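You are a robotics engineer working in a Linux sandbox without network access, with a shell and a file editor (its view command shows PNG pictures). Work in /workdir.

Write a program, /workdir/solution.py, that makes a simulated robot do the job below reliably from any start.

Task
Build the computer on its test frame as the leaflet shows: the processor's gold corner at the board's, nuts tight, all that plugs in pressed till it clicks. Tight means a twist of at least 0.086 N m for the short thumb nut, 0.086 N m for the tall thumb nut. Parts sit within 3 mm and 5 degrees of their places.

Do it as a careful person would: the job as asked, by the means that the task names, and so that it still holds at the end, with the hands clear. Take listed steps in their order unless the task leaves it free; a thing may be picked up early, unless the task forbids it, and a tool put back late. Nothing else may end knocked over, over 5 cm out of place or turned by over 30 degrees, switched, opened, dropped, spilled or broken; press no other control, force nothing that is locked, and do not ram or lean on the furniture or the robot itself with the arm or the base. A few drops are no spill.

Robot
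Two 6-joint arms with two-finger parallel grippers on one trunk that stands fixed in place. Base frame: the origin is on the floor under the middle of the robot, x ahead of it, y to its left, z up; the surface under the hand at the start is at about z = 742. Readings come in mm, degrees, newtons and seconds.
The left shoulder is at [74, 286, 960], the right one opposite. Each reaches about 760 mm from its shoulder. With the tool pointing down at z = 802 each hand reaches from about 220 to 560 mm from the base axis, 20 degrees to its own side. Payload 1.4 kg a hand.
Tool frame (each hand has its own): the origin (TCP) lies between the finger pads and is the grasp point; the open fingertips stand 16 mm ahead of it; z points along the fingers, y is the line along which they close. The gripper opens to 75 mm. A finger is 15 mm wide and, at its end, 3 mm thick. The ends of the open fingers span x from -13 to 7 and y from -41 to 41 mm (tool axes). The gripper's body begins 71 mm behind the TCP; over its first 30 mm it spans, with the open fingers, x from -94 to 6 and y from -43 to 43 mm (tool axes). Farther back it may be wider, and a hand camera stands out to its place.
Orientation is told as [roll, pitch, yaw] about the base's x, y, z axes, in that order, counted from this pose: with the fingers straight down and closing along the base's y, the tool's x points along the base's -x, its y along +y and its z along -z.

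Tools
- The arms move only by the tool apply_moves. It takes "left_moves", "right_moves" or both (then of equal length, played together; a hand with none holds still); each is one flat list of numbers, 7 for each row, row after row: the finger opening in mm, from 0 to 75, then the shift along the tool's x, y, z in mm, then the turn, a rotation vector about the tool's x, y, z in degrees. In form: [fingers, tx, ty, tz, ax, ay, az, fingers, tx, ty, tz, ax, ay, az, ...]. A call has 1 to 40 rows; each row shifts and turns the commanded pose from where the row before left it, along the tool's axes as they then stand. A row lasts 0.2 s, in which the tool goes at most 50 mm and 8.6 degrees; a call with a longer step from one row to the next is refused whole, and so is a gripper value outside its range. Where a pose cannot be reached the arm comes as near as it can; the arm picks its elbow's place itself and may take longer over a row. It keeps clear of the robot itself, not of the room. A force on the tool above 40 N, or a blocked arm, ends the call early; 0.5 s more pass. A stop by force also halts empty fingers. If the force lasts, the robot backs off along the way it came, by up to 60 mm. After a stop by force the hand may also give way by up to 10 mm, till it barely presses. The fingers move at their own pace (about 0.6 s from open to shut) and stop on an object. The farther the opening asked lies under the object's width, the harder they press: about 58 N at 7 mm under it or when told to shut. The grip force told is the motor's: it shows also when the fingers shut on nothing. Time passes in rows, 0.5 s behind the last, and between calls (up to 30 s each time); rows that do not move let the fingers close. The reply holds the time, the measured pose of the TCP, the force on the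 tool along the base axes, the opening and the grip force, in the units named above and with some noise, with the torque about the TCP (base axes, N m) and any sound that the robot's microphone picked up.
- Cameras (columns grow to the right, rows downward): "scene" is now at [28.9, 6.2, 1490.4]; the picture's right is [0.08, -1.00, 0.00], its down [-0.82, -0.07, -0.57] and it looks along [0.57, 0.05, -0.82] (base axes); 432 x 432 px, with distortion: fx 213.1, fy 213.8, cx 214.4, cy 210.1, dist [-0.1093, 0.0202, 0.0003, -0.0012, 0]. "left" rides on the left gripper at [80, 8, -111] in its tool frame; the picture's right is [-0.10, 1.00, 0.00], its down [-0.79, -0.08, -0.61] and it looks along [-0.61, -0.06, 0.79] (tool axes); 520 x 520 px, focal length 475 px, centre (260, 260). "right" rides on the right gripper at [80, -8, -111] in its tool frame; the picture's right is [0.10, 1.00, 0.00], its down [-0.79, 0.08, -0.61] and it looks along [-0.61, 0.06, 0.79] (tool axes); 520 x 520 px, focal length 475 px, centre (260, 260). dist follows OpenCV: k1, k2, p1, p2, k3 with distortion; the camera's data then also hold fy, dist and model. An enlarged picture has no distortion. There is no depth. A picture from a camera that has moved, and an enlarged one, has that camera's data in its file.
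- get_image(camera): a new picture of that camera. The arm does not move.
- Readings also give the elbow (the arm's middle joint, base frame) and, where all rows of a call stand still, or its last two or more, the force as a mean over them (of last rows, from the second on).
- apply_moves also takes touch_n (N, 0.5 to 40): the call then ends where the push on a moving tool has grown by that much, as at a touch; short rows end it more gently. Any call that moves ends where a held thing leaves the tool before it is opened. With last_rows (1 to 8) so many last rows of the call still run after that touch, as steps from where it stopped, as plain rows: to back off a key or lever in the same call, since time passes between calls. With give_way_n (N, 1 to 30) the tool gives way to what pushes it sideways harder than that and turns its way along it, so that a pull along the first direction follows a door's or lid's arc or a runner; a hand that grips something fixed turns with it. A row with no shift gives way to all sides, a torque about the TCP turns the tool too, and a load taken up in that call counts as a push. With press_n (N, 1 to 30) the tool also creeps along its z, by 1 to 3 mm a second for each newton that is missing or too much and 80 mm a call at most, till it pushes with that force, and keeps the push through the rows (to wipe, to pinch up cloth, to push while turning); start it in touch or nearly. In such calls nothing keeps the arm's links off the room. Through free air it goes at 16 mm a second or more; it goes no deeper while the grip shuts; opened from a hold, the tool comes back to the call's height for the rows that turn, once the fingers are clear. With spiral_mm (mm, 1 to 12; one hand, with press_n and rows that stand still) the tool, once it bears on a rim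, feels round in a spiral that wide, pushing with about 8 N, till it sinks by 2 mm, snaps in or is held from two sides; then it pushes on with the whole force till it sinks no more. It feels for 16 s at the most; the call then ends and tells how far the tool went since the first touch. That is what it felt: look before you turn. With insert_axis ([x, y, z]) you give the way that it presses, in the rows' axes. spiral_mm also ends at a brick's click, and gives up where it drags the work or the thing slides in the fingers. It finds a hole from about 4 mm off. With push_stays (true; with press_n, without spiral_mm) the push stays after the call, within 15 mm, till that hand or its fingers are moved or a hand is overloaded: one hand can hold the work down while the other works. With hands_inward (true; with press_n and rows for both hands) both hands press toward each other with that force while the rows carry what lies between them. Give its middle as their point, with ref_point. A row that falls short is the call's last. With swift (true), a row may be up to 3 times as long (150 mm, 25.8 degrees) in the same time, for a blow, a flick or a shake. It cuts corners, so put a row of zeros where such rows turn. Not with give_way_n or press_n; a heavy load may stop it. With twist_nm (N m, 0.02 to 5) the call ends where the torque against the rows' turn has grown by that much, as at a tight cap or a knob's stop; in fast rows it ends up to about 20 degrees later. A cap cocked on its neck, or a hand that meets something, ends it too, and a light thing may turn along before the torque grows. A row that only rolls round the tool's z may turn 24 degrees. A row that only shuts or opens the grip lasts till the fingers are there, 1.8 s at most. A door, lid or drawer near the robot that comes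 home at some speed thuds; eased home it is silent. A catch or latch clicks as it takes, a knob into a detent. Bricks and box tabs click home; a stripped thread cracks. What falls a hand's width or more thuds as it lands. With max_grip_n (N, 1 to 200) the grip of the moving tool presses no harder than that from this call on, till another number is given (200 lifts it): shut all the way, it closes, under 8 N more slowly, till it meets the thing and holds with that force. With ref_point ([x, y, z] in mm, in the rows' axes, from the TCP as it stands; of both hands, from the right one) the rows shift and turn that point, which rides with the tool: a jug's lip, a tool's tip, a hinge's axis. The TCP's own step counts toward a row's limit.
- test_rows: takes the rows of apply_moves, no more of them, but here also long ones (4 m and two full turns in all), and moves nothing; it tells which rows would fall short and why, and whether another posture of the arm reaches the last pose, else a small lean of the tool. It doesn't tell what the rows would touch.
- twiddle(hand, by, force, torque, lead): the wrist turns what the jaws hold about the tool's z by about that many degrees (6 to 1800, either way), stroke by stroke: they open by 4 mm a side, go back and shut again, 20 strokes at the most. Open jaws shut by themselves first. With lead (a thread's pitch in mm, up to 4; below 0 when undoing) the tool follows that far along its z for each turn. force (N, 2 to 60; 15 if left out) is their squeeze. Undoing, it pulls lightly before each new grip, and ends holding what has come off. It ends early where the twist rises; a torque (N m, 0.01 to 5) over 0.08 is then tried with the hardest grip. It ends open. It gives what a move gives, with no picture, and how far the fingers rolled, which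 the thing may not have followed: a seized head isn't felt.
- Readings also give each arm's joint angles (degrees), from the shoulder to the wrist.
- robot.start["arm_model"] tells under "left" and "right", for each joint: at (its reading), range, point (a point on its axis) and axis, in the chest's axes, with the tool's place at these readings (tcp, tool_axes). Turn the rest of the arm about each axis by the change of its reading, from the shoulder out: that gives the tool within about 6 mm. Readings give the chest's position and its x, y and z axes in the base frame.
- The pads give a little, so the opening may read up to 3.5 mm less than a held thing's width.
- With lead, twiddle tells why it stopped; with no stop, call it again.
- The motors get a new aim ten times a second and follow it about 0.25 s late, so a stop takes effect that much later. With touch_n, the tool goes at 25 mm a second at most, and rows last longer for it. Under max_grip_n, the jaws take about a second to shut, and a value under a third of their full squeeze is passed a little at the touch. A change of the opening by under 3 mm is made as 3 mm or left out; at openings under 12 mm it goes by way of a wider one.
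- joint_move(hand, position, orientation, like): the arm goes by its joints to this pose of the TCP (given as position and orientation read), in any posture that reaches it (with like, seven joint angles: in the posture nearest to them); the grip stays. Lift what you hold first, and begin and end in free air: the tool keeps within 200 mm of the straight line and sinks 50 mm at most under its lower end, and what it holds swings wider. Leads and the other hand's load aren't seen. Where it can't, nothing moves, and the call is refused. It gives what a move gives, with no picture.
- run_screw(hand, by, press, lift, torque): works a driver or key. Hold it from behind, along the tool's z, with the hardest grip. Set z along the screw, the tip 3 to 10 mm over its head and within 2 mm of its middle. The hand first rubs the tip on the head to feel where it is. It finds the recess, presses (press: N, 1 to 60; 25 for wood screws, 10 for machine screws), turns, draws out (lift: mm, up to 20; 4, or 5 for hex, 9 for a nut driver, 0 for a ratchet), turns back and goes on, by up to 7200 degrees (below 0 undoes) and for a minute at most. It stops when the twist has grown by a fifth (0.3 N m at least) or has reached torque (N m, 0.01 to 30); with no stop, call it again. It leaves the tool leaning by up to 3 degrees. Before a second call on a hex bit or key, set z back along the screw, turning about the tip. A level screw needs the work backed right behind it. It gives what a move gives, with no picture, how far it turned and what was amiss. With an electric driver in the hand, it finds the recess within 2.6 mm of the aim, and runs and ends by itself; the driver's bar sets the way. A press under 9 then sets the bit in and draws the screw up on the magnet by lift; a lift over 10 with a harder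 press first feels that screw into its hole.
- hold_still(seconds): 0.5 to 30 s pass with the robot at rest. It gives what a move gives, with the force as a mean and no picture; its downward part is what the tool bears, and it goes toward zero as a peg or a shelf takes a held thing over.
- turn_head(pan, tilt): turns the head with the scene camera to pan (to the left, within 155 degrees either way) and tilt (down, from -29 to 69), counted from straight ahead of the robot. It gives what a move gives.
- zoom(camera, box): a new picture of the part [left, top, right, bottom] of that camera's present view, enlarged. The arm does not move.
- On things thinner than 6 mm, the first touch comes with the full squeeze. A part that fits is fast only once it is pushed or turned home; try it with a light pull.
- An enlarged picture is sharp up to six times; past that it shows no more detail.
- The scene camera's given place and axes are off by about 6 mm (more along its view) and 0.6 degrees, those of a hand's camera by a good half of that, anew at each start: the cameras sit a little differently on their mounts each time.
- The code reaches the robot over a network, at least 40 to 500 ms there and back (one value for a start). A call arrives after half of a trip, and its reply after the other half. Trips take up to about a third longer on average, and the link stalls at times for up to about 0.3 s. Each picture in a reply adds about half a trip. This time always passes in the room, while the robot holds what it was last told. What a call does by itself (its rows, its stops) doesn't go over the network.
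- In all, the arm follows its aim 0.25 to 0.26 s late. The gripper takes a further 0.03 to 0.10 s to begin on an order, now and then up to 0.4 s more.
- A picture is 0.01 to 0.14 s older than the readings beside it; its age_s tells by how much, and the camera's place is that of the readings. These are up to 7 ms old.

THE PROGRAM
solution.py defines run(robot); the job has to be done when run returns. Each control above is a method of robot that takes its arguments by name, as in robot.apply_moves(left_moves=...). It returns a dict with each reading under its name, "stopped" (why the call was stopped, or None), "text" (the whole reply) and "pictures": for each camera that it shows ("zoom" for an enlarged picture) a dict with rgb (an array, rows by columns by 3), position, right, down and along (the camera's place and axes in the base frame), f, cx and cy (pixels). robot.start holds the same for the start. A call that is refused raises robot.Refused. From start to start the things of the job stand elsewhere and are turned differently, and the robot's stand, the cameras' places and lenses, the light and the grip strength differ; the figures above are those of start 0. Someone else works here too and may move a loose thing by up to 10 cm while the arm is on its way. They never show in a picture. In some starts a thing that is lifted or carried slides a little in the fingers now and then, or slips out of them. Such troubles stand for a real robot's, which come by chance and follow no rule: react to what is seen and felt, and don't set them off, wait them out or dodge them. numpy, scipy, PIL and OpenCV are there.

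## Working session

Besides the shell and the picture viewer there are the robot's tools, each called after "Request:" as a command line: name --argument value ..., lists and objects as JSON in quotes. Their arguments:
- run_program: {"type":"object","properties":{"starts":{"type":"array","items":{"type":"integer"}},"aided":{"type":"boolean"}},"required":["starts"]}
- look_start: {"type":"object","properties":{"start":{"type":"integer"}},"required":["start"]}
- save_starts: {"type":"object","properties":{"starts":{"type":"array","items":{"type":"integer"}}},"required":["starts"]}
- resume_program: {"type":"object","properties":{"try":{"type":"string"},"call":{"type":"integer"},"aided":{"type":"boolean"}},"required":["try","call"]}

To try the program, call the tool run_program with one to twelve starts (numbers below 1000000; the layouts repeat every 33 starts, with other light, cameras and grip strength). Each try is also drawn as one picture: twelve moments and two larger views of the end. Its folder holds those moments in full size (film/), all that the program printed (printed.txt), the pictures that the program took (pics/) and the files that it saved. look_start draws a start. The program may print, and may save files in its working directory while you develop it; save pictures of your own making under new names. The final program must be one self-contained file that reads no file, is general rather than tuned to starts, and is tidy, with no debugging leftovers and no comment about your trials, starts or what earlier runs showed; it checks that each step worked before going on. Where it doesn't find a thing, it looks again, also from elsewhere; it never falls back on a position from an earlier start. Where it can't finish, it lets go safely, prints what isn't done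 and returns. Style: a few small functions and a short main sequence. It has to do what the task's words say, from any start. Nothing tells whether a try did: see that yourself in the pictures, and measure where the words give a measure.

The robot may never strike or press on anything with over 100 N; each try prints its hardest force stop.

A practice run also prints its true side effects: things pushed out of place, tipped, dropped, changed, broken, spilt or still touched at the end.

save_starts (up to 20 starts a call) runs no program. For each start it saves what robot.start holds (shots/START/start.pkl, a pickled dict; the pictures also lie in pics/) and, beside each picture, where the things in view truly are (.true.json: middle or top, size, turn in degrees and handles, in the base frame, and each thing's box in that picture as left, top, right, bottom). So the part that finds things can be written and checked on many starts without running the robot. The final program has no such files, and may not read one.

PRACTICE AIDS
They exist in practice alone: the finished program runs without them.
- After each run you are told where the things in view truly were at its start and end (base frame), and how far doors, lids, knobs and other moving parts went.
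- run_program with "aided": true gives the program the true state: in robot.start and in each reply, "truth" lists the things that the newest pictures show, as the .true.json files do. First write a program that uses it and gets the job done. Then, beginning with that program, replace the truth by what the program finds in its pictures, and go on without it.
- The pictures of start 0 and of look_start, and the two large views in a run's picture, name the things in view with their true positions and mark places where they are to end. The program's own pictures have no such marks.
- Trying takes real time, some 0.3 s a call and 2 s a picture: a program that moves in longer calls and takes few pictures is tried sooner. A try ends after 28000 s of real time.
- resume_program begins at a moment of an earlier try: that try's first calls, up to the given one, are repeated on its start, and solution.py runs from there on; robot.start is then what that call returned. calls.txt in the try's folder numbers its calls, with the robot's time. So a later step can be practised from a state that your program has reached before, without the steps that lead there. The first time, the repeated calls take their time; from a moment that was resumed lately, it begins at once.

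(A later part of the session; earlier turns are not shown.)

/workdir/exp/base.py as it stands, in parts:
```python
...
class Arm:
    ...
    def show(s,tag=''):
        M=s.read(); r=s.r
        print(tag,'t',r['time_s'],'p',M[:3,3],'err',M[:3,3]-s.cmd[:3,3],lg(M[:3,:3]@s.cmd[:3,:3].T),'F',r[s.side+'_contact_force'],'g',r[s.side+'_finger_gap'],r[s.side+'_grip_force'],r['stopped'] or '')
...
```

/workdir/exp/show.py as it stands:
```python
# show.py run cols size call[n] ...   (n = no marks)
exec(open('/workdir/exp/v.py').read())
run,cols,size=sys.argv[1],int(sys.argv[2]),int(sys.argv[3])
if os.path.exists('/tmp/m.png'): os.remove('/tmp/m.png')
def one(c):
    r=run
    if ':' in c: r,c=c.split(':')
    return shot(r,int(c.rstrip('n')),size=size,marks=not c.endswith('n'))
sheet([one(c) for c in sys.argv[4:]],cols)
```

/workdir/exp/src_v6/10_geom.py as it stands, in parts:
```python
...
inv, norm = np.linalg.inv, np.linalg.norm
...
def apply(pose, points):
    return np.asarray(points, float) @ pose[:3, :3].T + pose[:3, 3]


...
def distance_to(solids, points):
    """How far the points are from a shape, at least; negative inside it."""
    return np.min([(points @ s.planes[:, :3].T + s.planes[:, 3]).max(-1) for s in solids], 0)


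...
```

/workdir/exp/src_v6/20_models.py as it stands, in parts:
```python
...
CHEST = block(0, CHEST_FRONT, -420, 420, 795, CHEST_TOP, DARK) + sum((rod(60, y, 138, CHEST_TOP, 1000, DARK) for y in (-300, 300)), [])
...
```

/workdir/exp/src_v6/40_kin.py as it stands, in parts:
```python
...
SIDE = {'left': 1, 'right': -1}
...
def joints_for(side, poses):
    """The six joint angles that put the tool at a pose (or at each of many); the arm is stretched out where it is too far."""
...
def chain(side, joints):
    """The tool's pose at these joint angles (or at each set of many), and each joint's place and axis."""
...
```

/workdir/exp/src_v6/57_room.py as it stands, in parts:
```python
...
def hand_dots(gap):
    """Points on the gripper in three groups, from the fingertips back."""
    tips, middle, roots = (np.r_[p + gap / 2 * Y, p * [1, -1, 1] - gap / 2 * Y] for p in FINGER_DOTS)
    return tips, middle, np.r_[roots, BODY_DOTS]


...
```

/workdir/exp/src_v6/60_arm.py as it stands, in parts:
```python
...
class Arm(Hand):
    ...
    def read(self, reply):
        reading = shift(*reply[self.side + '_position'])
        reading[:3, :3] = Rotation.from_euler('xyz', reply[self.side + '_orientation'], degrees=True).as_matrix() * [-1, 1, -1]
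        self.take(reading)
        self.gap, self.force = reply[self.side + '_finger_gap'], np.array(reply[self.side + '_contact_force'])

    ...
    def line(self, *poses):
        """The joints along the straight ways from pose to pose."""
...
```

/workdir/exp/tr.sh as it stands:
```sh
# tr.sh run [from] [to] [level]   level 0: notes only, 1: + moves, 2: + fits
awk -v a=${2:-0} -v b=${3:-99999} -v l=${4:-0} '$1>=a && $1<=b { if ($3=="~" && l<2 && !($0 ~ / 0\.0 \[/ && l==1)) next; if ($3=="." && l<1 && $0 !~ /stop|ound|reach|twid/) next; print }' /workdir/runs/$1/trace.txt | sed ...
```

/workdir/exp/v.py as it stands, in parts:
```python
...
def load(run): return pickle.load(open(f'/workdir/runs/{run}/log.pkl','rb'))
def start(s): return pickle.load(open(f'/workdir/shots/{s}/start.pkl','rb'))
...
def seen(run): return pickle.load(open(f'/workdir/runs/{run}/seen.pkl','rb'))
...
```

```bash
cd /workdir && W=150 bash exp/tr.sh 027_start2 82 116 2; python exp/show.py 027_start2 4 320 85 86 88 89 91 92 114 115
```

```text
82 t194 ~ 81 frame 0.51 [0 0 -0.1 0 0 0] 0.2s
82 t194 ~ 82 frame 0.58 [0.4 -0.1 0.4 -0.1 0 0] 0.1s
82 t194 ~ 81 main board 0.52 0.57 [-0.1 0 -0.1 -0.1 0 0.1] 0.4s
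82 t194 seated [0.7 0.9 0.5 0.1 -0.1 -0.1]
82 t194 STEP 1 short thumb nut
82 t194 STATE 1
83 t201  r n26 p[148.9 -518.8 997.1] F[-0.4 0.7 -0.2] g75.1
84 t209  l n33 p[217.9 410.5 820.9] F[5.7 1.2 -1] g74.8
85 t209 ~ 85 left tray 0.60 [-0.6 1.7 -0.2 0.2 0 0] 0.1s
87 t215  l n23 p[256.9 403.6 801.5] F[-2.2 0.6 1.4] g74.8
88 t215 ~ 88 left tray 0.64 [-1.1 -1.3 -1.2 0 0.7 -0.2] 0.1s
89 t215 ~ 89 short thumb nut 0.59 [-0.1 0.1 -0.1 -0.2 0.1 -0] 0.1s
89 t215 way [('left', (10), array([15.2, 0 , -0.8]), 4), ('right', (16), array([-5.4, 1.4, 30.3]), 110)] 10.3 [286.5 -81.8 763.6]
90 t242  l n30 p[210.6 412.6 805.6] F[-0.1 -0.1 0.5] g20.9
91 t242 ~ 91 left tray 0.63 [-0.1 1.2 -1.8 0.2 0.3 0.1] 0.1s
92 t242 ~ 92 short thumb nut - [0 0 0 0 0 -0] 0.0s
92 t242 TROUBLE the short thumb nut is not as it was
93 t244  l n1 p[210.6 411.8 806] F[0.5 0.3 1.7] g20.9
94 t245  r n1 p[148.5 -519.1 997.3] F[0.3 -0.3 -0.7] g75.1
95 t246  l n3 p[210.2 412.5 847.8] F[-1.5 -0.5 -2.7] g20.9
96 t250  l n13 p[150.6 518.8 999.6] F[-1.2 -1.4 -0.9] g20.9
106 t250 ~ 0 left tray 0.64 [0 -0.1 0.1 0 0 -0] 0.1s
106 t250 ~ 0 right tray 0.55 [-0.1 0 0 0 0 0] 0.2s
106 t250 ~ 0 frame 0.43 [0.1 0.2 -0.2 0 0 -0] 0.2s
107 t263  l n13 p[215 416 820.8] F[-0.7 1 0.7] g75.1
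108 t263 ~ 108 left tray 0.58 [0.5 -0.7 -0.3 0.1 0 -0.1] 0.1s
110 t270  l n26 p[255.1 405.6 803.5] F[1.3 1.5 1.6] g75.1
111 t270 ~ 111 left tray 0.66 [-1 -0.6 -0.5 -0.1 0.5 -0.1] 0.1s
112 t270 ~ 112 short thumb nut 0.58 [-0.2 0.1 -0.1 0.3 0.3 0.1] 0.1s
112 t270 way [('left', (10), array([16.2, 0 , -0.9]), 4), ('right', (16), array([-5.1, -1.4, 29.4]), 110)] 11.34 [286.4 -81.7 763.5]
113 t298  l n30 p[210.9 413.7 807.4] F[0.5 -0.5 1.5] g21.5
114 t298 ~ 114 left tray 0.60 [0.1 1.1 -1 0.2 0.2 0.1] 0.1s
115 t298 ~ 115 short thumb nut - [0 0 0 0 0 0] 0.0s
115 t298 TROUBLE the short thumb nut is not as it was
116 t299  l n1 p[210.8 413.2 807.4] F[0.1 0.6 1.1] g21.5
```

View /tmp/m.png

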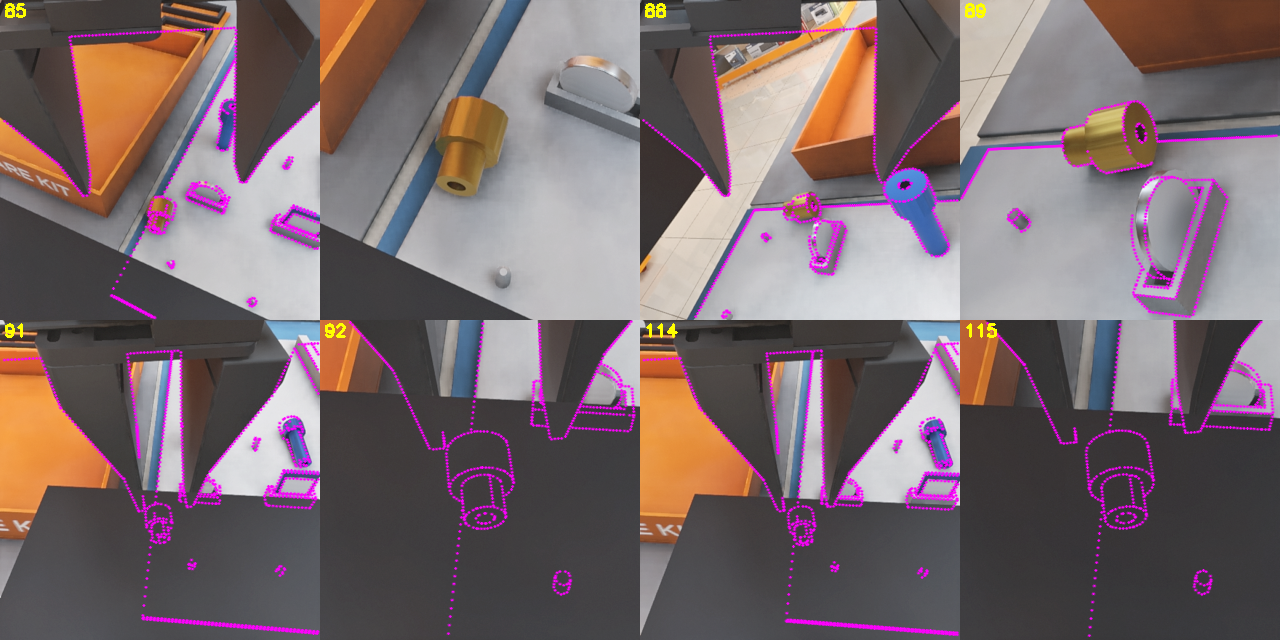

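```bash
cd /workdir && W=210 bash exp/tr.sh 027_start2 372 392 1; python exp/pk.py 027_start2 4 19 | cut -c1-1500; W=260 bash exp/tr.sh 027_start2 1066 1072 1;  W=300 bash exp/tr.sh 027_start18 763 800 1 | grep -v "^7[78][0-9] t157"; cat exp/pk.py
```

```text
372 t864  l n4 p[392.7 304.7 809.7] F[2.7 0 -2.6] g35.4
373 t868  l n14 p[390.6 -9.1 804.2] F[1.4 -1.5 0.4] g35.4
374 t868 watcher 2.14 [7.7 -358.2 118.5]
375 t876  r n31 p[391.6 -244.8 866.9] F[-0.3 0 0.3] g74.8
378 t876 off [-1.6 -1.6 19.1 -0.6 -0.9 -0]
379 t880  l n1 p[386.7 -6.5 789] F[0.5 -2.2 1.2] g35.4
381 t880 off [-0.6 1.5 6 -0.2 -0.6 -0]
382 t883  l n6 p[389.8 -7.7 786] F[3.3 -2.1 1.2] g34.8 stops so far: 1, the hardest at 40 N stopped in row 6 (left hand): the force on the tool passed its limit at 40 N (the readings are from after the stop); t
382 t883 TROUBLE stopped in row 6 (left hand): the force on the tool passed its limit at 40 N (the readings are from after the stop); the commanded pose is now the measured one
383 t884  r n1 p[392.2 -245 867.3] F[-0.3 -0.4 0.2] g74.8 stops so far: 1, the hardest at 40 N
384 t885  l n3 p[389.2 -6.8 820.7] F[-0.5 0.6 -3.8] g34.8 stops so far: 1, the hardest at 40 N
385 t887  r n3 p[393 -245.6 908.9] F[-2.4 0.5 -1.5] g74.8 stops so far: 1, the hardest at 40 N
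385 t887 way [('left', (35.8), array([0.6, -2.5, 17.1]), 1)] 6.48 [390 305 748.3]
386 t897  r n31 p[152 -520.3 1002.6] F[0.1 -0.4 -1.1] g74.8 stops so far: 1, the hardest at 40 N
387 t900  l n15 p[391.8 307.8 790] F[2.6 -1.8 -1.3] g34.8 stops so far: 1, the hardest at 40 N
390 t903  l n2 p[392.6 305.6 768.2] F[-4.4 -0.1 0.8] g34.8 stops so far: 1, the hardest at 40 N
391 t904  l n4 p[394.1 304.7 764.5] F[-2.7 0.5 5.2] g34.8 stops so far: 1, the hardest at 40 N
392 t906  l n4 p[396.6 305.3 765.8] F[3.1 1.1 -1.9] g34.8 stops so far: 1, the hardest at 40 N

4 beeper: 471(1.0,-1.3,25.7|) 474(-0.2,0.0,12.1|) * 478(-1.8,-0.1,6.1|) * 481(-1.3,-0.1,6.2|) * 484(0.2,1.6,6.1|) 487(-1.1,-1.7,10.8|) * 491(0.8,-0.5,6.2|) 500(0.7,-0.4,6.2|) * 503(2.2,2.1,6.1|) * 506(-0.0,-2.6,6.2|) 509(-0.6,-1.4,9.7|) * 512(1.5,-1.2,6.1|) * 515(1.5,2.1,6.2|) * 518(-1.6,-1.7,6.2|) 528(2.0,0.4,23.5|) 531(0.1,1.8,8.7|) * 534(-0.7,-0.9,6.2|) * 537(-1.0,-0.8,6.0|) 546(-1.2,-0.7,6.0|) * 549(0.4,-2.1,6.0|) 552(0.9,0.8,10.5|) * 555(1.7,0.4,5.6|) * 558(-1.1,-2.6,6.1|) * 561(-1.1,1.0,6.1|) 564(1.2,1.8,7.6|) * 567(-0.6,0.9,6.0|) 576(-0.4,1.0,6.1|) * 579(-0.8,-0.1,6.1|) 588(-1.1,0.0,6.2|) * 591(2.3,0.9,6.1|) 656(-1.3,-6.4,18.7|) 659(-0.3,-0.6,10.2|) * 662(1.7,0.0,5.7|) * 665(1.4,0.0,5.4|) * 668(-0.5,-0.1,1.0|) SNAP 670(0.1,-0.6,-1.9|) 
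19 aerial: 1446(2.4,3.9,34.1|-0.7,2.6,33.9) 1448(-0.2,-1.4,16.5|-2.3,-0.7,15.9) * 1451(-3.6,0.4,5.2|-2.4,0.3,1.9) * 1453(-3.0,0.7,5.4|-2.4,0.3,1.9) * 1455(-2.7,1.0,5.5|-1.4,0.5,1.9) 1457(-2.3,0.5,10.6|-1.4,0.5,1.9) * 1462(-2.5,0.3,9.9|-1.4,0.5,6.9) * 1464(-2.0,0.6,9.9|-0.3,-0.4,6.9) * 1466(-2.5,0.5,10.6|-0.3,-0.4,6.9) 1468(-2.8,0.5,10.7|0.7,-0.2,6.9) * 1473(5.9,-4.3,4.5|7.3,-4.3,0.9) * 1475(5.2,-0.5,4.5|5.8,-0.5,0.9) * 1477(4.8,-1.9,4.2|5.8,-0.5,0.9) 1482(2.2,-0.4,26.5|4.8,-0.7,22.9) 1484(-0.6,1.5,11.9|2.5,1.0,7.9) * 1488(1.7,0.4,11.3|3.7,0.2,7.9) * 1490(0.3,2.0,11.3|2.5,1.0,7.9) * 1492(1.3,1.4,11.3|2.5,1.0,7.9) 1494(-1.8,0.7,14.3|3.5,1.2,7.9) * 1496(1.2,-1.1,10.9|3.0,-1.9,7.9) * 1498(0.9,-0.7,11.2|3.0,-1.9,7.9) * 1500(-3.1,0.3,10.0|-0.3,-0.4,6.9) 1502(-2.6,0.2,11.4|-0.3,-0.4,6.9) SNAP * 1503(-3.5,1.9,3.9|-0.3,-0.4,0.9) 
19 aerial:
1066 t2262  r n1 p[225.1 -369.6 791.8] F[-5.9 -0.7 8.7] g71.3 the right forearm leant on something, up to 13 N stops so far: 1, the hardest at 40 N
1067 t2263  r n1 p[226.8 -370.3 790] F[0.2 -4.2 7.8] g71.3 the right forearm leant on something, up to 14 N stops so far: 1, the hardest at 40 N
1068 t2264  r n1 p[227.2 -370.3 789.5] F[-1.1 -1.5 12.5] g71.3 the right forearm leant on something, up to 17 N stops so far: 1, the hardest at 40 N
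1069 t2265  r n3 p[247.1 -380.8 763.3] F[-3.2 -5.7 16.1] g71.3 the right forearm leant on something, up to 23 N stops so far: 1, the hardest at 40 N
1071 t2268  r n3 p[251.3 -383.1 763.8] F[2.2 -1.4 0.6] g71.3 the right forearm leant on something, up to 25 N stops so far: 2, the hardest at 40 N stopped in row 3 (right hand): the arm was blocked (forearm on something outside); the commanded pose is now the 
1071 t2268 TROUBLE stopped in row 3 (right hand): the arm was blocked (forearm on something outside); the commanded pose is now the measured one
1072 t2269  l n1 p[155.7 516.8 1005.3] F[-0.9 -0.3 -0.4] g25.8 stops so far: 2, the hardest at 40 N
763 t1539  l n3 p[316.7 -10.2 865.8] F[-2.5 4 -2.8] g30.4
763 t1539 STEP 12 cooler fan
763 t1539 STATE 12
764 t1545  l n27 p[145.9 521.8 1000.8] F[1.6 1.5 1.2] g30.4
765 t1549  r n18 p[217.5 -325.7 821] F[0.7 -0.8 -0.4] g74.9
768 t1555  r n23 p[191.1 -423.2 872.3] F[-0.8 2.3 0.2] g74.9
770 t1555 way [('right', (60), array([0 , -18.5, 25.2]), 5)] 6.15 [365.5 -6.7 799.7]
771 t1569  r n22 p[226.7 -361.7 861.8] F[-0.8 0.3 2.7] g71.0 right hand out of reach, approached as far as the arm can: row 20 (row 20: the arm would meet the robot's body; short by 5.0 mm and 0.0 degrees)
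771 t1569 TROUBLE a pose was out of reach
789 t1584  r n19 p[231.7 -357.2 809] F[0.7 -0.4 1.8] g71.0
792 t1585  r n2 p[229.4 -362.5 784.5] F[0.1 1 1.5] g71.0
794 t1586  r n2 p[227.8 -361.2 773.8] F[0.5 0.2 1.6] g71.0
795 t1586 grasp off [-0.6 0.3 -0.5 0.2 0.2 0.1]
796 t1588  r n1 p[227.7 -361.1 773.5] F[0.3 -0.4 0.8] g58.7
797 t1589  r n4 p[227.3 -362.4 819.2] F[-0.5 1.4 -3.4] g58.7
798 t1590  r n28 p[228.1 -362.7 834.1] F[1.4 0.8 -2.9] g58.7 right hand out of reach, approached as far as the arm can: row 2 (row 2: the arm would meet the robot's body; short by 13.0 mm and 0.0 degrees)
798 t1590 TROUBLE a pose was out of reach
799 t1591  l n1 p[145.2 521.1 1000.6] F[0.6 0.4 0.1] g30.4
800 t1592  r n3 p[227.2 -363.1 860.8] F[1.3 0.6 -2.9] g58.7
# pk.py run [steps..]: for each insert, estimated offsets (before peck / after) and true offsets from the seat
exec(open('/workdir/exp/v.py').read())
import re
run=sys.argv[1]; S=seen(run); T=S['truth']; want=[int(a) for a in sys.argv[2:]]
def tpose(name,call):
    ts=[(abs(c-call),t) for c,t in T[name]]; t=min(ts,key=lambda x:x[0])[1]; return t
step=None; out=[]
for l in open(f'/workdir/runs/{run}/trace.txt'):
    w=l.split()
    if len(w)<3: continue
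    if w[2]=='STEP':
        step=min(int(w[3]),19); kind,onb,seat=STEPS[step]
        if not want or step in want: out.append(f'\n{step} {kind.name[:8]}:')
    if step is None or want and step not in want: continue
    if w[2] in('off','seated'):
        c=int(w[0]); v=np.array(re.search(r'\[(.*?)\]',l).group(1).split(),float)
        nm={'coin cell':'clock cell'}.get(kind.name,kind.name); ts=[t for cc,t in T.get(nm,[]) if c-2<=cc<=c]
        if onb or step in(1,2):
            b=tpose('main board',c); P=shift(*b['centre'])@turn(z=b['yaw'])@shift(*-BOARD.middle); G=P@(seat if onb else inv(BOARD_SEAT)@seat)
        else:
            b=tpose('main board',c+400 if step==0 else c); P=shift(*b['centre'])@turn(z=b['yaw'])@shift(*-BOARD.middle)@inv(BOARD_SEAT); G=P@seat
        e=min(((np.array(t['centre'])-apply(G,kind.middle))@P[:3,:3] for t in ts),key=norm,default=None)
        f=lambda v:','.join('%.1f'%x for x in v[:3])
        out.append(f"{'S' if w[2]=='seated' else ''}{c}({f(v)}|{f(e) if e is not None else ''})")
    if w[2]=='pecked': out.append('*')
    if 'snap' in l: out.append('SNAP')
print(' '.join(out))
```

```bash
cd /workdir && W=130 bash exp/tr.sh 027_start2 1441 1463 2 | sed 's/stops so far.*//'; python exp/show.py 027_start2 4 320 1446 1448 1451 1453 470 471 477 478 490 491 661 662
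```

```text
1441 t2955  r n1 p[530.8 -351.3 823.5] F[-2.7 1.5 0.5] g20.0 
1441 t2955 grasp off [-0.2 -0.7 -1 -0.2 0 -0.1]
1442 t2956  r n1 p[530.8 -350.9 823.6] F[-1.9 0.1 -0.1] g8.4 
1443 t2958  r n4 p[532 -351.8 868.9] F[-0.7 -0.4 -1.1] g8.4 
1444 t2965  r n32 p[296.9 173.6 871.8] F[1 -0.6 -0.4] g8.4 
1445 t2965 ~ 1445 frame 0.51 [-0.9 1.6 -0.1 0.3 0 -0.1] 0.2s
1445 t2965 ~ 1445 left tray 0.53 [-0.6 0.3 0.7 0.1 -0.1 0.1] 0.1s
1446 t2965 ~ 1446 frame 0.49 [-0.1 -0.1 0.1 0 0 -0] 0.1s
1446 t2965 ~ 1446 aerial 0.48 [-0.2 -0.4 -0.1 -0.1 0.1 0] 0.3s
1446 t2965 off [2.4 3.9 34.1 1.5 -0.9 -0.1]
1447 t2968  r n2 p[301 171.2 852.5] F[-4 -9.2 0.3] g8.4 
1448 t2968 ~ 1448 frame 0.52 [0.3 0.1 -0.4 0 -0.1 -0] 0.2s
1448 t2968 ~ 1448 aerial 0.50 [-0.1 -0.1 0.2 0.1 0 0] 0.2s
1448 t2968 off [-0.2 -1.4 16.5 -0.4 -0.2 0.1]
1449 t2969  r n1 p[298.7 172.4 847] F[-1.3 -4.3 -0.1] g8.4 
1450 t2971  r n6 p[300.6 170.7 839] F[1.1 0.9 2.3] g8.4 
1450 t2971 pecked [-1.5 -1.1 1.8 -0.1 0.5 0.1] [0 0]
1451 t2971 ~ 1451 frame 0.49 [0.8 -0.4 -0.5 0 0 -0] 0.2s
1451 t2971 ~ 1451 aerial 0.49 [-0.8 -2.2 3 -0.7 0.2 -0.1] 0.2s
1451 t2971 off [-3.6 0.4 5.2 0 1.3 0.1]
1452 t2974  r n6 p[298.8 171.8 838.9] F[0.8 0.1 4.1] g8.4 
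1452 t2974 pecked [-2.5 1.5 4.8 0 0.8 -0.3] [1.9 -0.2]
1453 t2974 ~ 1453 frame 0.50 [-0.1 0 -0.3 0 0 -0] 0.2s
1453 t2974 ~ 1453 aerial 0.44 [-0.1 -0.1 0.2 0.3 -0.1 -0] 0.2s
1453 t2974 off [-3 0.7 5.4 0 0.6 -0.3]
1454 t2977  r n6 p[298.5 172.7 839] F[-2.7 -7.6 3.7] g8.4 
1454 t2977 pecked [-2.1 1.9 5.1 0 0.9 0.1] [2.5 -0.3]
1455 t2977 ~ 1455 frame 0.49 [-0.7 0.4 -0.1 0 0 0] 0.1s
1455 t2977 ~ 1455 aerial 0.47 [0 -0.1 0 0 0 0.1] 0.2s
1455 t2977 off [-2.7 1 5.5 0 0.8 0.1]
1456 t2979  r n1 p[299.7 173.9 845.3] F[6.2 9.6 1.6] g8.4 
1457 t2979 ~ 1457 frame 0.50 [0.4 0.6 0.4 0 0 -0] 0.2s
1457 t2979 ~ 1457 aerial 0.46 [0 0 0 0 0 0.1] 0.2s
1457 t2979 off [-2.3 0.5 10.6 0.2 1.2 0.1]
1458 t2980  r n1 p[301.3 172.1 844.5] F[-4.2 -7.7 -0.5] g8.4 
1459 t2981  r n1 p[298.8 173.2 843.9] F[0.5 1.6 3.1] g8.4 
1460 t2982  r n1 p[299.5 173 844.8] F[5 8.9 3.4] g8.4 
1461 t2984  r n6 p[298.8 172.3 842.7] F[-4.5 -12.1 5.7] g8.4 
1461 t2984 pecked [-2.3 1.7 8.7 0.3 0.4 0.1] [2.5 -1.2]
1462 t2984 ~ 1462 frame 0.49 [0.1 -0.6 -0.8 0 0 -0] 0.1s
1462 t2984 ~ 1462 aerial 0.48 [-0.1 -0.4 0 -0.2 0.1 0] 0.2s
1462 t2984 off [-2.5 0.3 9.9 0.4 0.7 0.1]
1463 t2987  r n6 p[299.8 173.5 843.8] F[2.2 2.8 7.2] g8.4 
1463 t2987 pecked [-0.8 0.7 9.9 0.1 0.3 -0.2] [2.5 -0.8]
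```

View /tmp/m.png

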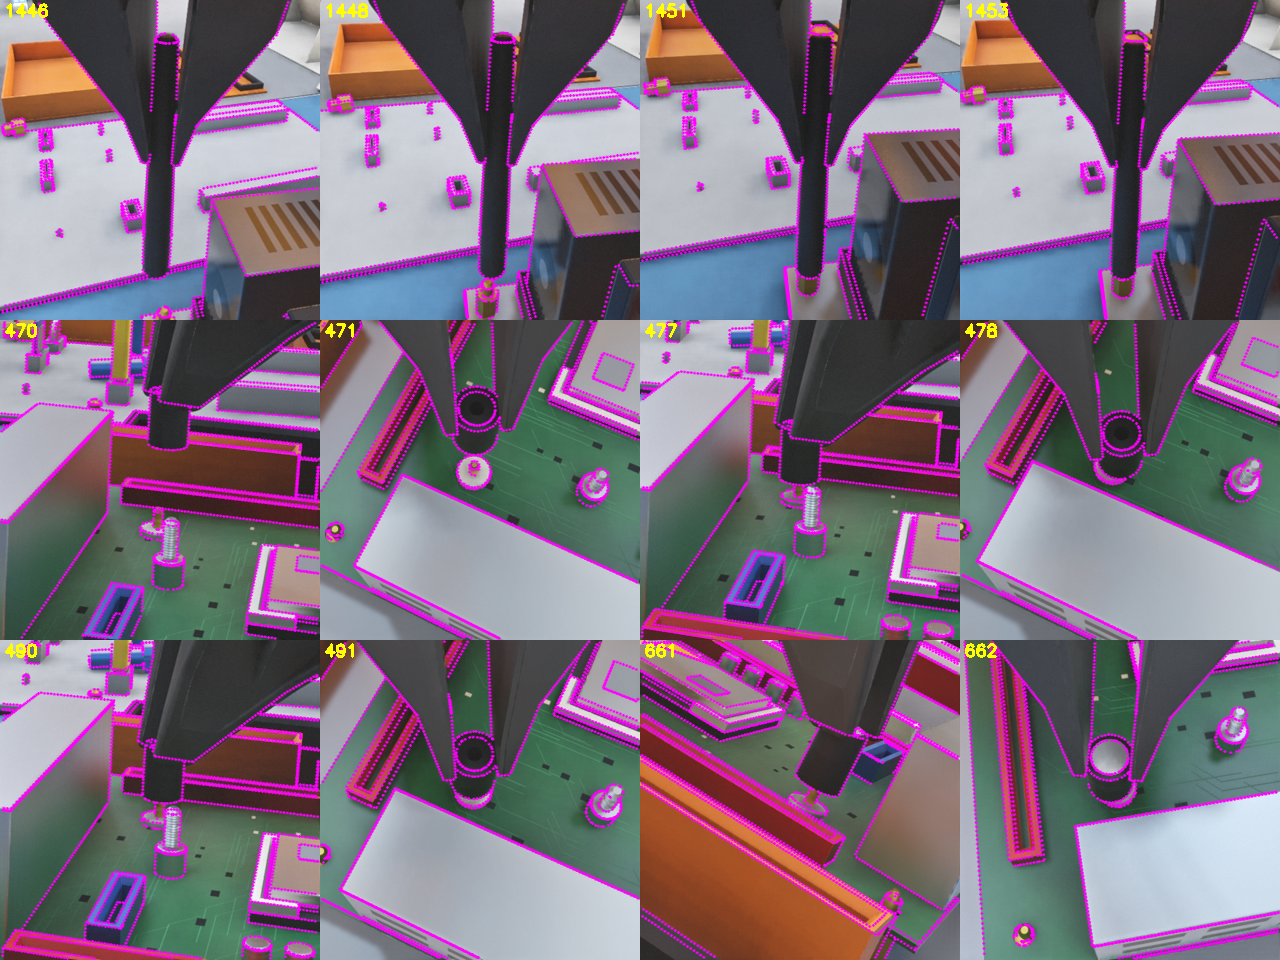

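```bash
cd /workdir && W=130 bash exp/tr.sh 027_start2 428 470 2 | grep "twin\|beeper"; grep -h "leant" runs/0*/trace.txt | sed 's/.*g[0-9.]* //; s/ up to.*//' | sort | uniq -c; grep -c leant runs/0*/trace.txt | grep -v ":0"; cat > /tmp/a.py <<'EOF'
exec(open('exp/v.py').read())
S=pickle.load(open('runs/027_start2/seen.pkl','rb'))['seen']
for s in S:
    if 1062<=s['call']<=1070 and s['name']=='cooler fan':
        H=s['hands'][1][0]; q=joints_for('right',H); print(s['call'],q,H[:3,2],H[:3,3]); print(chain('right',q)[1])
print([(n,P[:3,3]) for n,P in s['poses']][:0])
for s in S:
    if s['call']==1065: print([(n,P[:3,3].round()) for n,P in s['poses'] if P[1,3]<-150]); break
EOF
python /tmp/a.py; W=150 bash exp/tr.sh 027_start2 1061 1066 1; python exp/show.py 027_start2 4 320 431 434 437 438
```

```text
428 t964 twin 657 -0.24
428 t964 twin 638 -0.32
428 t964 twin 676 -0.27
428 t964 STEP 4 beeper
435 t989 twin 132 -0.01
435 t989 ~ 435 beeper 0.61 [0 0 0 -0.2 -1.2 -0.1] 0.1s
438 t1001 ~ 438 beeper 0.62 [0.3 -0.4 0.4 0.1 -0.1 0.1] 0.1s
438 t1001 twin 258 0.15
440 t1004 ~ 440 beeper 0.64 [-0.3 0 -0.3 -0.1 0 0] 0.1s
442 t1005 ~ 442 beeper 0.53 [-0.3 0.1 0 -0.1 0 0] 0.1s
448 t1015 ~ 448 beeper 0.63 [0.4 -0.6 -0.7 0.1 1.6 -1.6] 0.4s
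452 t1023 ~ 451 beeper 0.32! 0.44 [-0.1 0.3 0.1 0.5 0.2 0.2] 0.4s
455 t1025 ~ 454 beeper 0.34 0.46 [-3.3 2.6 -1 0.4 0.4 -0.2] 0.3s
458 t1027 ~ 457 beeper 0.41 0.47 [-0.2 0.8 0.6 0.2 0 -0] 0.3s
      2 outside); the commanded pose is now the measured one
      2 right joints allow a turn about the tool's z of: [100.0, -120.0] the right forearm leant on something,
      8 right joints allow a turn about the tool's z of: [120.0, -120.0] the right forearm leant on something,
      1 right joints allow a turn about the tool's z of: [40.0, -60.0] the right forearm leant on something,
runs/027_start2/trace.txt:13
1063 [-19.35  40.01 112.04  66.75  92.11  -5.27] [-0.6   0.17 -0.78] [ 219.88 -366.94  814.41]
[[  60.   -300.    960.  ]
 [  78.87 -306.63  960.  ]
 [ 239.01 -362.86 1162.21]
 [ 397.36 -418.47  973.91]
 [ 353.73 -403.15  916.39]
 [ 353.73 -403.15  916.39]]
1065 [-19.45  41.71 113.21  62.77  91.77  -5.56] [-0.59  0.17 -0.79] [ 219.47 -366.27  797.51]
[[  60.   -300.    960.  ]
 [  78.86 -306.66  960.  ]
 [ 244.48 -365.14 1157.09]
 [ 393.65 -417.8   960.62]
 [ 351.11 -402.78  902.22]
 [ 351.11 -402.78  902.22]]
1070 [-20.74  44.6  111.03  54.35  91.78  -5.27] [-0.48  0.15 -0.87] [ 246.78 -380.57  763.59]
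[[  60.   -300.    960.  ]
 [  78.7  -307.08  960.  ]
 [ 252.08 -372.72 1147.96]
 [ 397.72 -427.86  949.54]
 [ 363.23 -414.8   885.62]
 [ 363.23 -414.8   885.62]]
[]
[('right tray', array([ 376., -191.,  748.])), ('graphics card', array([ 376., -287.,  748.])), ('solid state drive', array([ 521., -191.,  748.])), ('solid state drive', array([ 521., -236.,  748.])), ('aerial', array([ 536., -296.,  748.])), ('aerial', array([ 536., -351.,  748.])), ('power supply', array([ 447., -342.,  749.])), ('cooler fan', array([ 190., -357.,  747.]))]
1061 t2258  r n21 p[218.6 -367.9 814.6] F[-0.6 0.4 0.2] g71.3 stops so far: 1, the hardest at 40 N
1064 t2260  r n2 p[219.8 -365.6 796.9] F[-2.1 0.8 7] g71.3 the right forearm leant on something, up to 11 N stops so far: 1, the hardest at 40 N
1066 t2262  r n1 p[225.1 -369.6 791.8] F[-5.9 -0.7 8.7] g71.3 the right forearm leant on something, up to 13 N stops so far: 1, the hardest at 40 N
```

View /tmp/m.png

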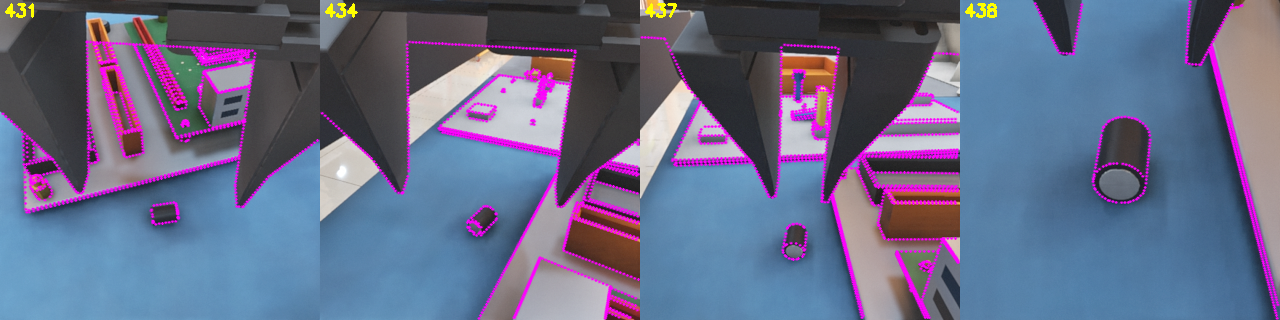

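```bash
cd /workdir && for r in runs/02[3-7]_*; do [ -f $r/trace.txt ] && awk -v r=$r '/STEP 4 /{on=1} /STEP 5 /{on=0} on&&/twin/{s=s" "$1":"$4"/"$5} END{if(s)print r,s}' $r/trace.txt; done; cat > /tmp/a.py <<'EOF'
exec(open('exp/v.py').read())
from PIL import Image
import glob
f=sorted(glob.glob('runs/027_start2/pics/*')); print(len(f),f[:4]); print(open('exp/show.py').read())
EOF
python /tmp/a.py; ls runs/027_start2/film | head -20
```

```text
runs/023_start10  351:135/-0.46 354:365/-0.29 376:483/-0.65 379:235/-0.84
runs/023_start11  470:140/-0.67 473:141/-0.7
runs/023_start2  381:115/0.02 384:140/-0.35
runs/023_start3  545:104/-0.7 548:156/-0.78 590:121/-0.73 594:115/-0.77
runs/025_start14  501:217/-0.76 532:163/-0.8 535:0/0.0 556:120/-0.32 559:113/-0.7
runs/025_start18  325:112/0.27 328:277/-0.34 352:1/-0.01 355:0/0.0 493:207/-0.54 496:0/0.0
runs/025_start19  386:111/-0.29 390:115/-0.55
runs/025_start2  405:123/-0.08 409:116/0.65 429:97/-0.26 434:97/-0.45
runs/027_start14  465:212/-0.37 468:91/-0.62
runs/027_start18  344:107/0.11 347:292/-0.29
runs/027_start2  435:132/-0.01 438:258/0.15 620:462/-0.86 623:395/-0.87
1306 ['runs/027_start2/pics/000_left.json', 'runs/027_start2/pics/000_left.png', 'runs/027_start2/pics/000_right.json', 'runs/027_start2/pics/000_right.png']
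# show.py run cols size call[n] ...   (n = no marks)
exec(open('/workdir/exp/v.py').read())
run,cols,size=sys.argv[1],int(sys.argv[2]),int(sys.argv[3])
if os.path.exists('/tmp/m.png'): os.remove('/tmp/m.png')
def one(c):
    r=run
    if ':' in c: r,c=c.split(':')
    return shot(r,int(c.rstrip('n')),size=size,marks=not c.endswith('n'))
sheet([one(c) for c in sys.argv[4:]],cols)

00_0s.png
01_79s.png
02_151s.png
03_242s.png
04_435s.png
05_717s.png
06_1087s.png
07_1408s.png
08_1742s.png
09_2036s.png
10_2508s.png
11_3053s.png
```

```bash
cd /workdir && python - <<'EOF'
from PIL import Image
import glob
a=Image.open('runs/027_start2/film/09_2036s.png'); b=Image.open('runs/027_start2/film/10_2508s.png'); print(a.size)
fs=sorted(glob.glob('runs/027_start2/pics/*zoom*.png'))
im=Image.new('RGB',(1400,700)); im.paste(a.resize((700,700),Image.LANCZOS),(0,0)); im.paste(Image.open('runs/027_start2/pics/000_scene.png').resize((700,700),Image.LANCZOS),(700,0)); im.save('/tmp/m.png')
EOF
```

```text
(640, 400)
```

View /tmp/m.png

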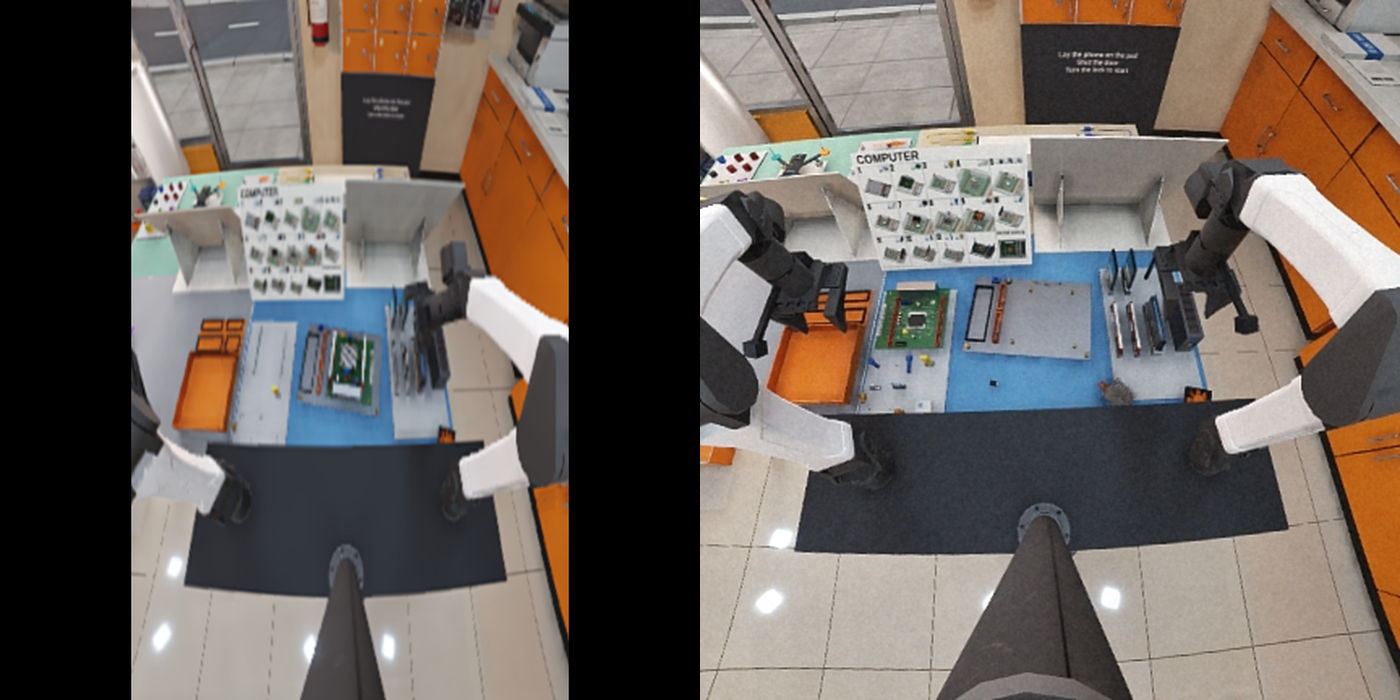

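```bash
cd /workdir && cat > /tmp/a.py <<'EOF'
exec(open('exp/v.py').read())
from PIL import Image, ImageDraw
ims=[]
for s in (2,0,9,14,4,7):
    st=start(s); p=st['pictures']['scene']
    R=np.stack([p[k] for k in('right','down','along')],1); K=6
    def px(P):
        l=(np.atleast_2d(P)-p['position'])@R; f=l[:,:2]/l[:,2:]; r=(f**2).sum(1,keepdims=True); k1,k2=p['dist'][:2]
        return (np.array([p['cx'],p['cy']])+p['f']*f*(1+k1*r+k2*r*r))*K
    im=Image.fromarray(p['rgb']).resize((432*K,432*K),Image.BICUBIC); d=ImageDraw.Draw(im)
    for side in ('right',) if s in(2,9,4) else ('left',):
        q=np.array(st[side+'_joint angles'])[[0,1,3,4,5,6]]; T,pl,ax=chain(side,q)
        d.line([tuple(v) for v in px(np.r_[pl,[T[:3,3]]])],fill=(255,0,255),width=2)
        for j,c in((3,(0,255,0)),(4,(255,255,0))):
            for t in range(-100,101,20):
                u=px(pl[j]+t*ax[j]*(-SIDE[side] if j==4 else 1))[0]; r=5 if t==100 else 2; d.ellipse([*(u-r),*(u+r)],fill=c)
        u=px(pl[4])[0]; ims.append(im.crop((u[0]-330,u[1]-330,u[0]+330,u[1]+330)).resize((440,440)))
        print(s,q)
o=Image.new('RGB',(1320,880))
for i,m in enumerate(ims): o.paste(m,(i%3*440,i//3*440))
o.save('/tmp/m.png')
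EOF
python /tmp/a.py
```

```text
2 [  6.6   0.8 102.7  76.4  89.7   6.7]
0 [44.6 18.2 78.8 82.7 90.2 44.4]
9 [19.  17.7 88.9 73.6 90.2 18.9]
14 [-19.6   6.  103.1  70.6  91.1 -19.5]
4 [11.2  6.7 93.7 79.8 90.3 11.1]
7 [-20.4   6.1  93.5  79.9  90.4 -20.3]
```

View /tmp/m.png

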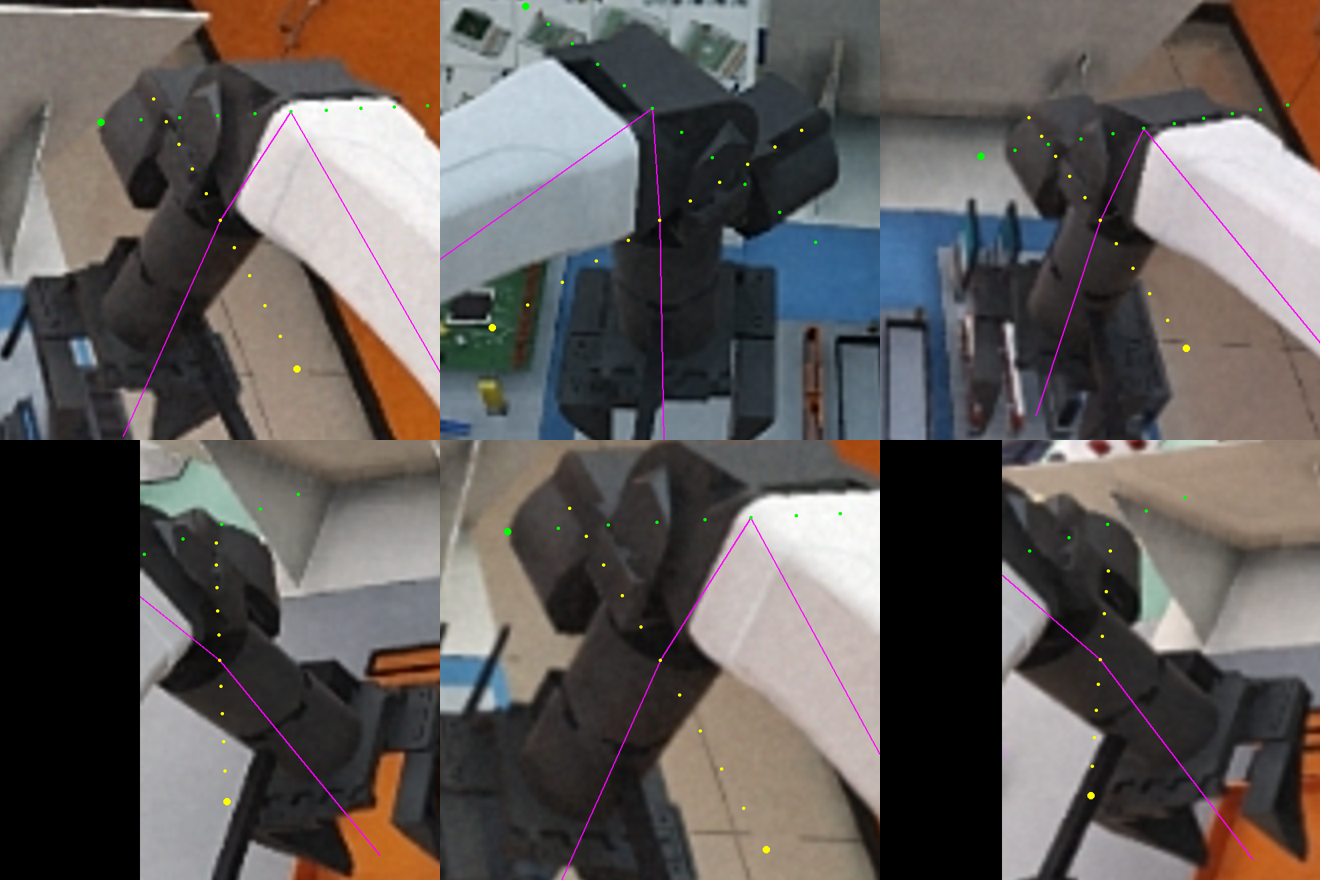

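```bash
cd /workdir && cat > /tmp/a.py <<'EOF'
exec(open('exp/v.py').read())
S=pickle.load(open('runs/027_start18/seen.pkl','rb'))['seen']
for s in S:
    if s['call'] in(791,793,795) and s['name']=='cooler fan':
        H=s['hands'][1][0]; q=joints_for('right',H); print(s['call'],q,H[:3,2],H[:3,0],H[:3,3])
for z in (774,800,820,834,847,860,880,900):
    P=H.copy(); P[2,3]=z; pts=apply(P,np.concatenate(hand_dots(60))); d=distance_to(CHEST,pts); k=d.argmin(); print(z,d.min().round(1),pts[k],apply(inv(P),pts[k]),joints_for('right',P))
import json,glob
for f in sorted(glob.glob('runs/027_start18/pics/79[0-5]*.json'))[:1]: print(open(f).read()[:600])
EOF
python /tmp/a.py; cat exp/r7.py | head -40
```

```text
791 [-18.57   0.14 146.52  28.79  89.36   0.7 ] [ 0.08 -0.01 -1.  ] [-0.94  0.33 -0.08] [ 231.96 -355.23  809.4 ]
793 [-18.95   5.23 149.25  20.57  90.92   0.12] [ 0.08 -0.04 -1.  ] [-0.94  0.33 -0.09] [ 229.94 -361.09  784.58]
795 [-19.29   7.87 150.24  17.21  90.41  -0.15] [ 0.07 -0.03 -1.  ] [-0.94  0.33 -0.08] [ 228.41 -360.34  773.58]
774 6.3 [ 125.43 -335.29  886.1 ] [  96.    -11.   -120.25] [-19.29   7.77 150.21  17.34  90.41  -0.15]
800 6.3 [ 125.43 -335.29  912.1 ] [  96.    -11.   -120.25] [-19.29   1.61 147.98  25.73  90.41  -0.15]
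820 6.3 [ 125.43 -335.29  932.1 ] [  96.    -11.   -120.25] [-19.29  -2.42 145.79  31.95  90.41  -0.15]
834 6.3 [ 125.43 -335.29  946.1 ] [  96.    -11.   -120.25] [-19.29  -4.88 144.03  36.17  90.41  -0.15]
847 6.3 [ 125.43 -335.29  959.1 ] [  96.    -11.   -120.25] [-19.29  -6.89 142.24  39.97  90.41  -0.15]
860 6.3 [ 125.43 -335.29  972.1 ] [  96.    -11.   -120.25] [-19.29  -8.66 140.32  43.66  90.41  -0.15]
880 6.3 [ 125.43 -335.29  992.1 ] [  96.    -11.   -120.25] [-19.29 -10.91 137.1   49.13  90.41  -0.15]
900 8.3 [ 134.4  -315.3   988.76] [ 96.  11. -97.] [-19.29 -12.64 133.61  54.35  90.41  -0.15]
{"position": [242.3, -84.9, 922.5], "right": [-0.696, 0.7179, -0.0097], "down": [0.4543, 0.4509, 0.7684], "along": [0.5559, 0.5304, -0.64], "f": 474.7, "cx": 260.0, "cy": 260.0, "age_s": 0.103}
def run(robot):
    bench=Bench(robot); rng=np.random.default_rng(int(abs(robot.start['left_position'][0]*1000+robot.start['left_position'][1]*7777))%100000); out=[]
    for arm in bench.arms[::-1]: arm.follow(arm.line(shift(330,400*SIDE[arm.side],1000)@OVER))
    for n in range(330):
        arm=bench.arms[n%4==3]; s=SIDE[arm.side]; arm.opening=[20,45,75][n%3]
        while True:
            if n%5<3:
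                Rr=turn(*rng.normal(0,16,2),0)@turn(y=rng.uniform(0,20))@turn(z=rng.uniform(-120,120))@OVER; y=rng.uniform(-50,440)*s; z=rng.uniform(745,790) if n%2 else rng.uniform(750,900)
                P=np.array([shift(x,y,z)@Rr for x in np.linspace(320,120,33)])
            else:
                Rr=turn(*rng.normal(0,25,2),0)@turn(z=rng.uniform(-180,180))@OVER; p=shift(rng.uniform(230,520),rng.uniform(-220,400)*s,rng.uniform(780,900))@Rr
                st=np.r_[rng.normal(0,40,2),-abs(rng.normal(0,60)),rng.normal(0,25,3)]
                P=np.array([about(p[:3,3],st*k)@p for k in np.linspace(0,1,33)])
            qs=joints_for(arm.side,P); ok=((qs>RANGES[:,0]+1)&(qs<RANGES[:,1]-1)).all(1); k=ok.argmin() if not ok.all() else 33
            qs=qs[:k]
            if k>10 and abs(np.diff(qs,axis=0)).max()<12: break
        way=np.r_[np.linspace(arm.aim,qs[0],8)[1:],qs[1:]]
        try: r=robot.test_rows(**{arm.side+'_moves':arm.rows(way)})
        except Exception as e: out.append((arm.side,arm.opening,None,str(e))); continue
        out.append((arm.side,arm.opening,way,r['text']))
    pickle.dump(out,open('body.pkl','wb')); print(out[0][3][:500]); print(out[1][3][:300])
```

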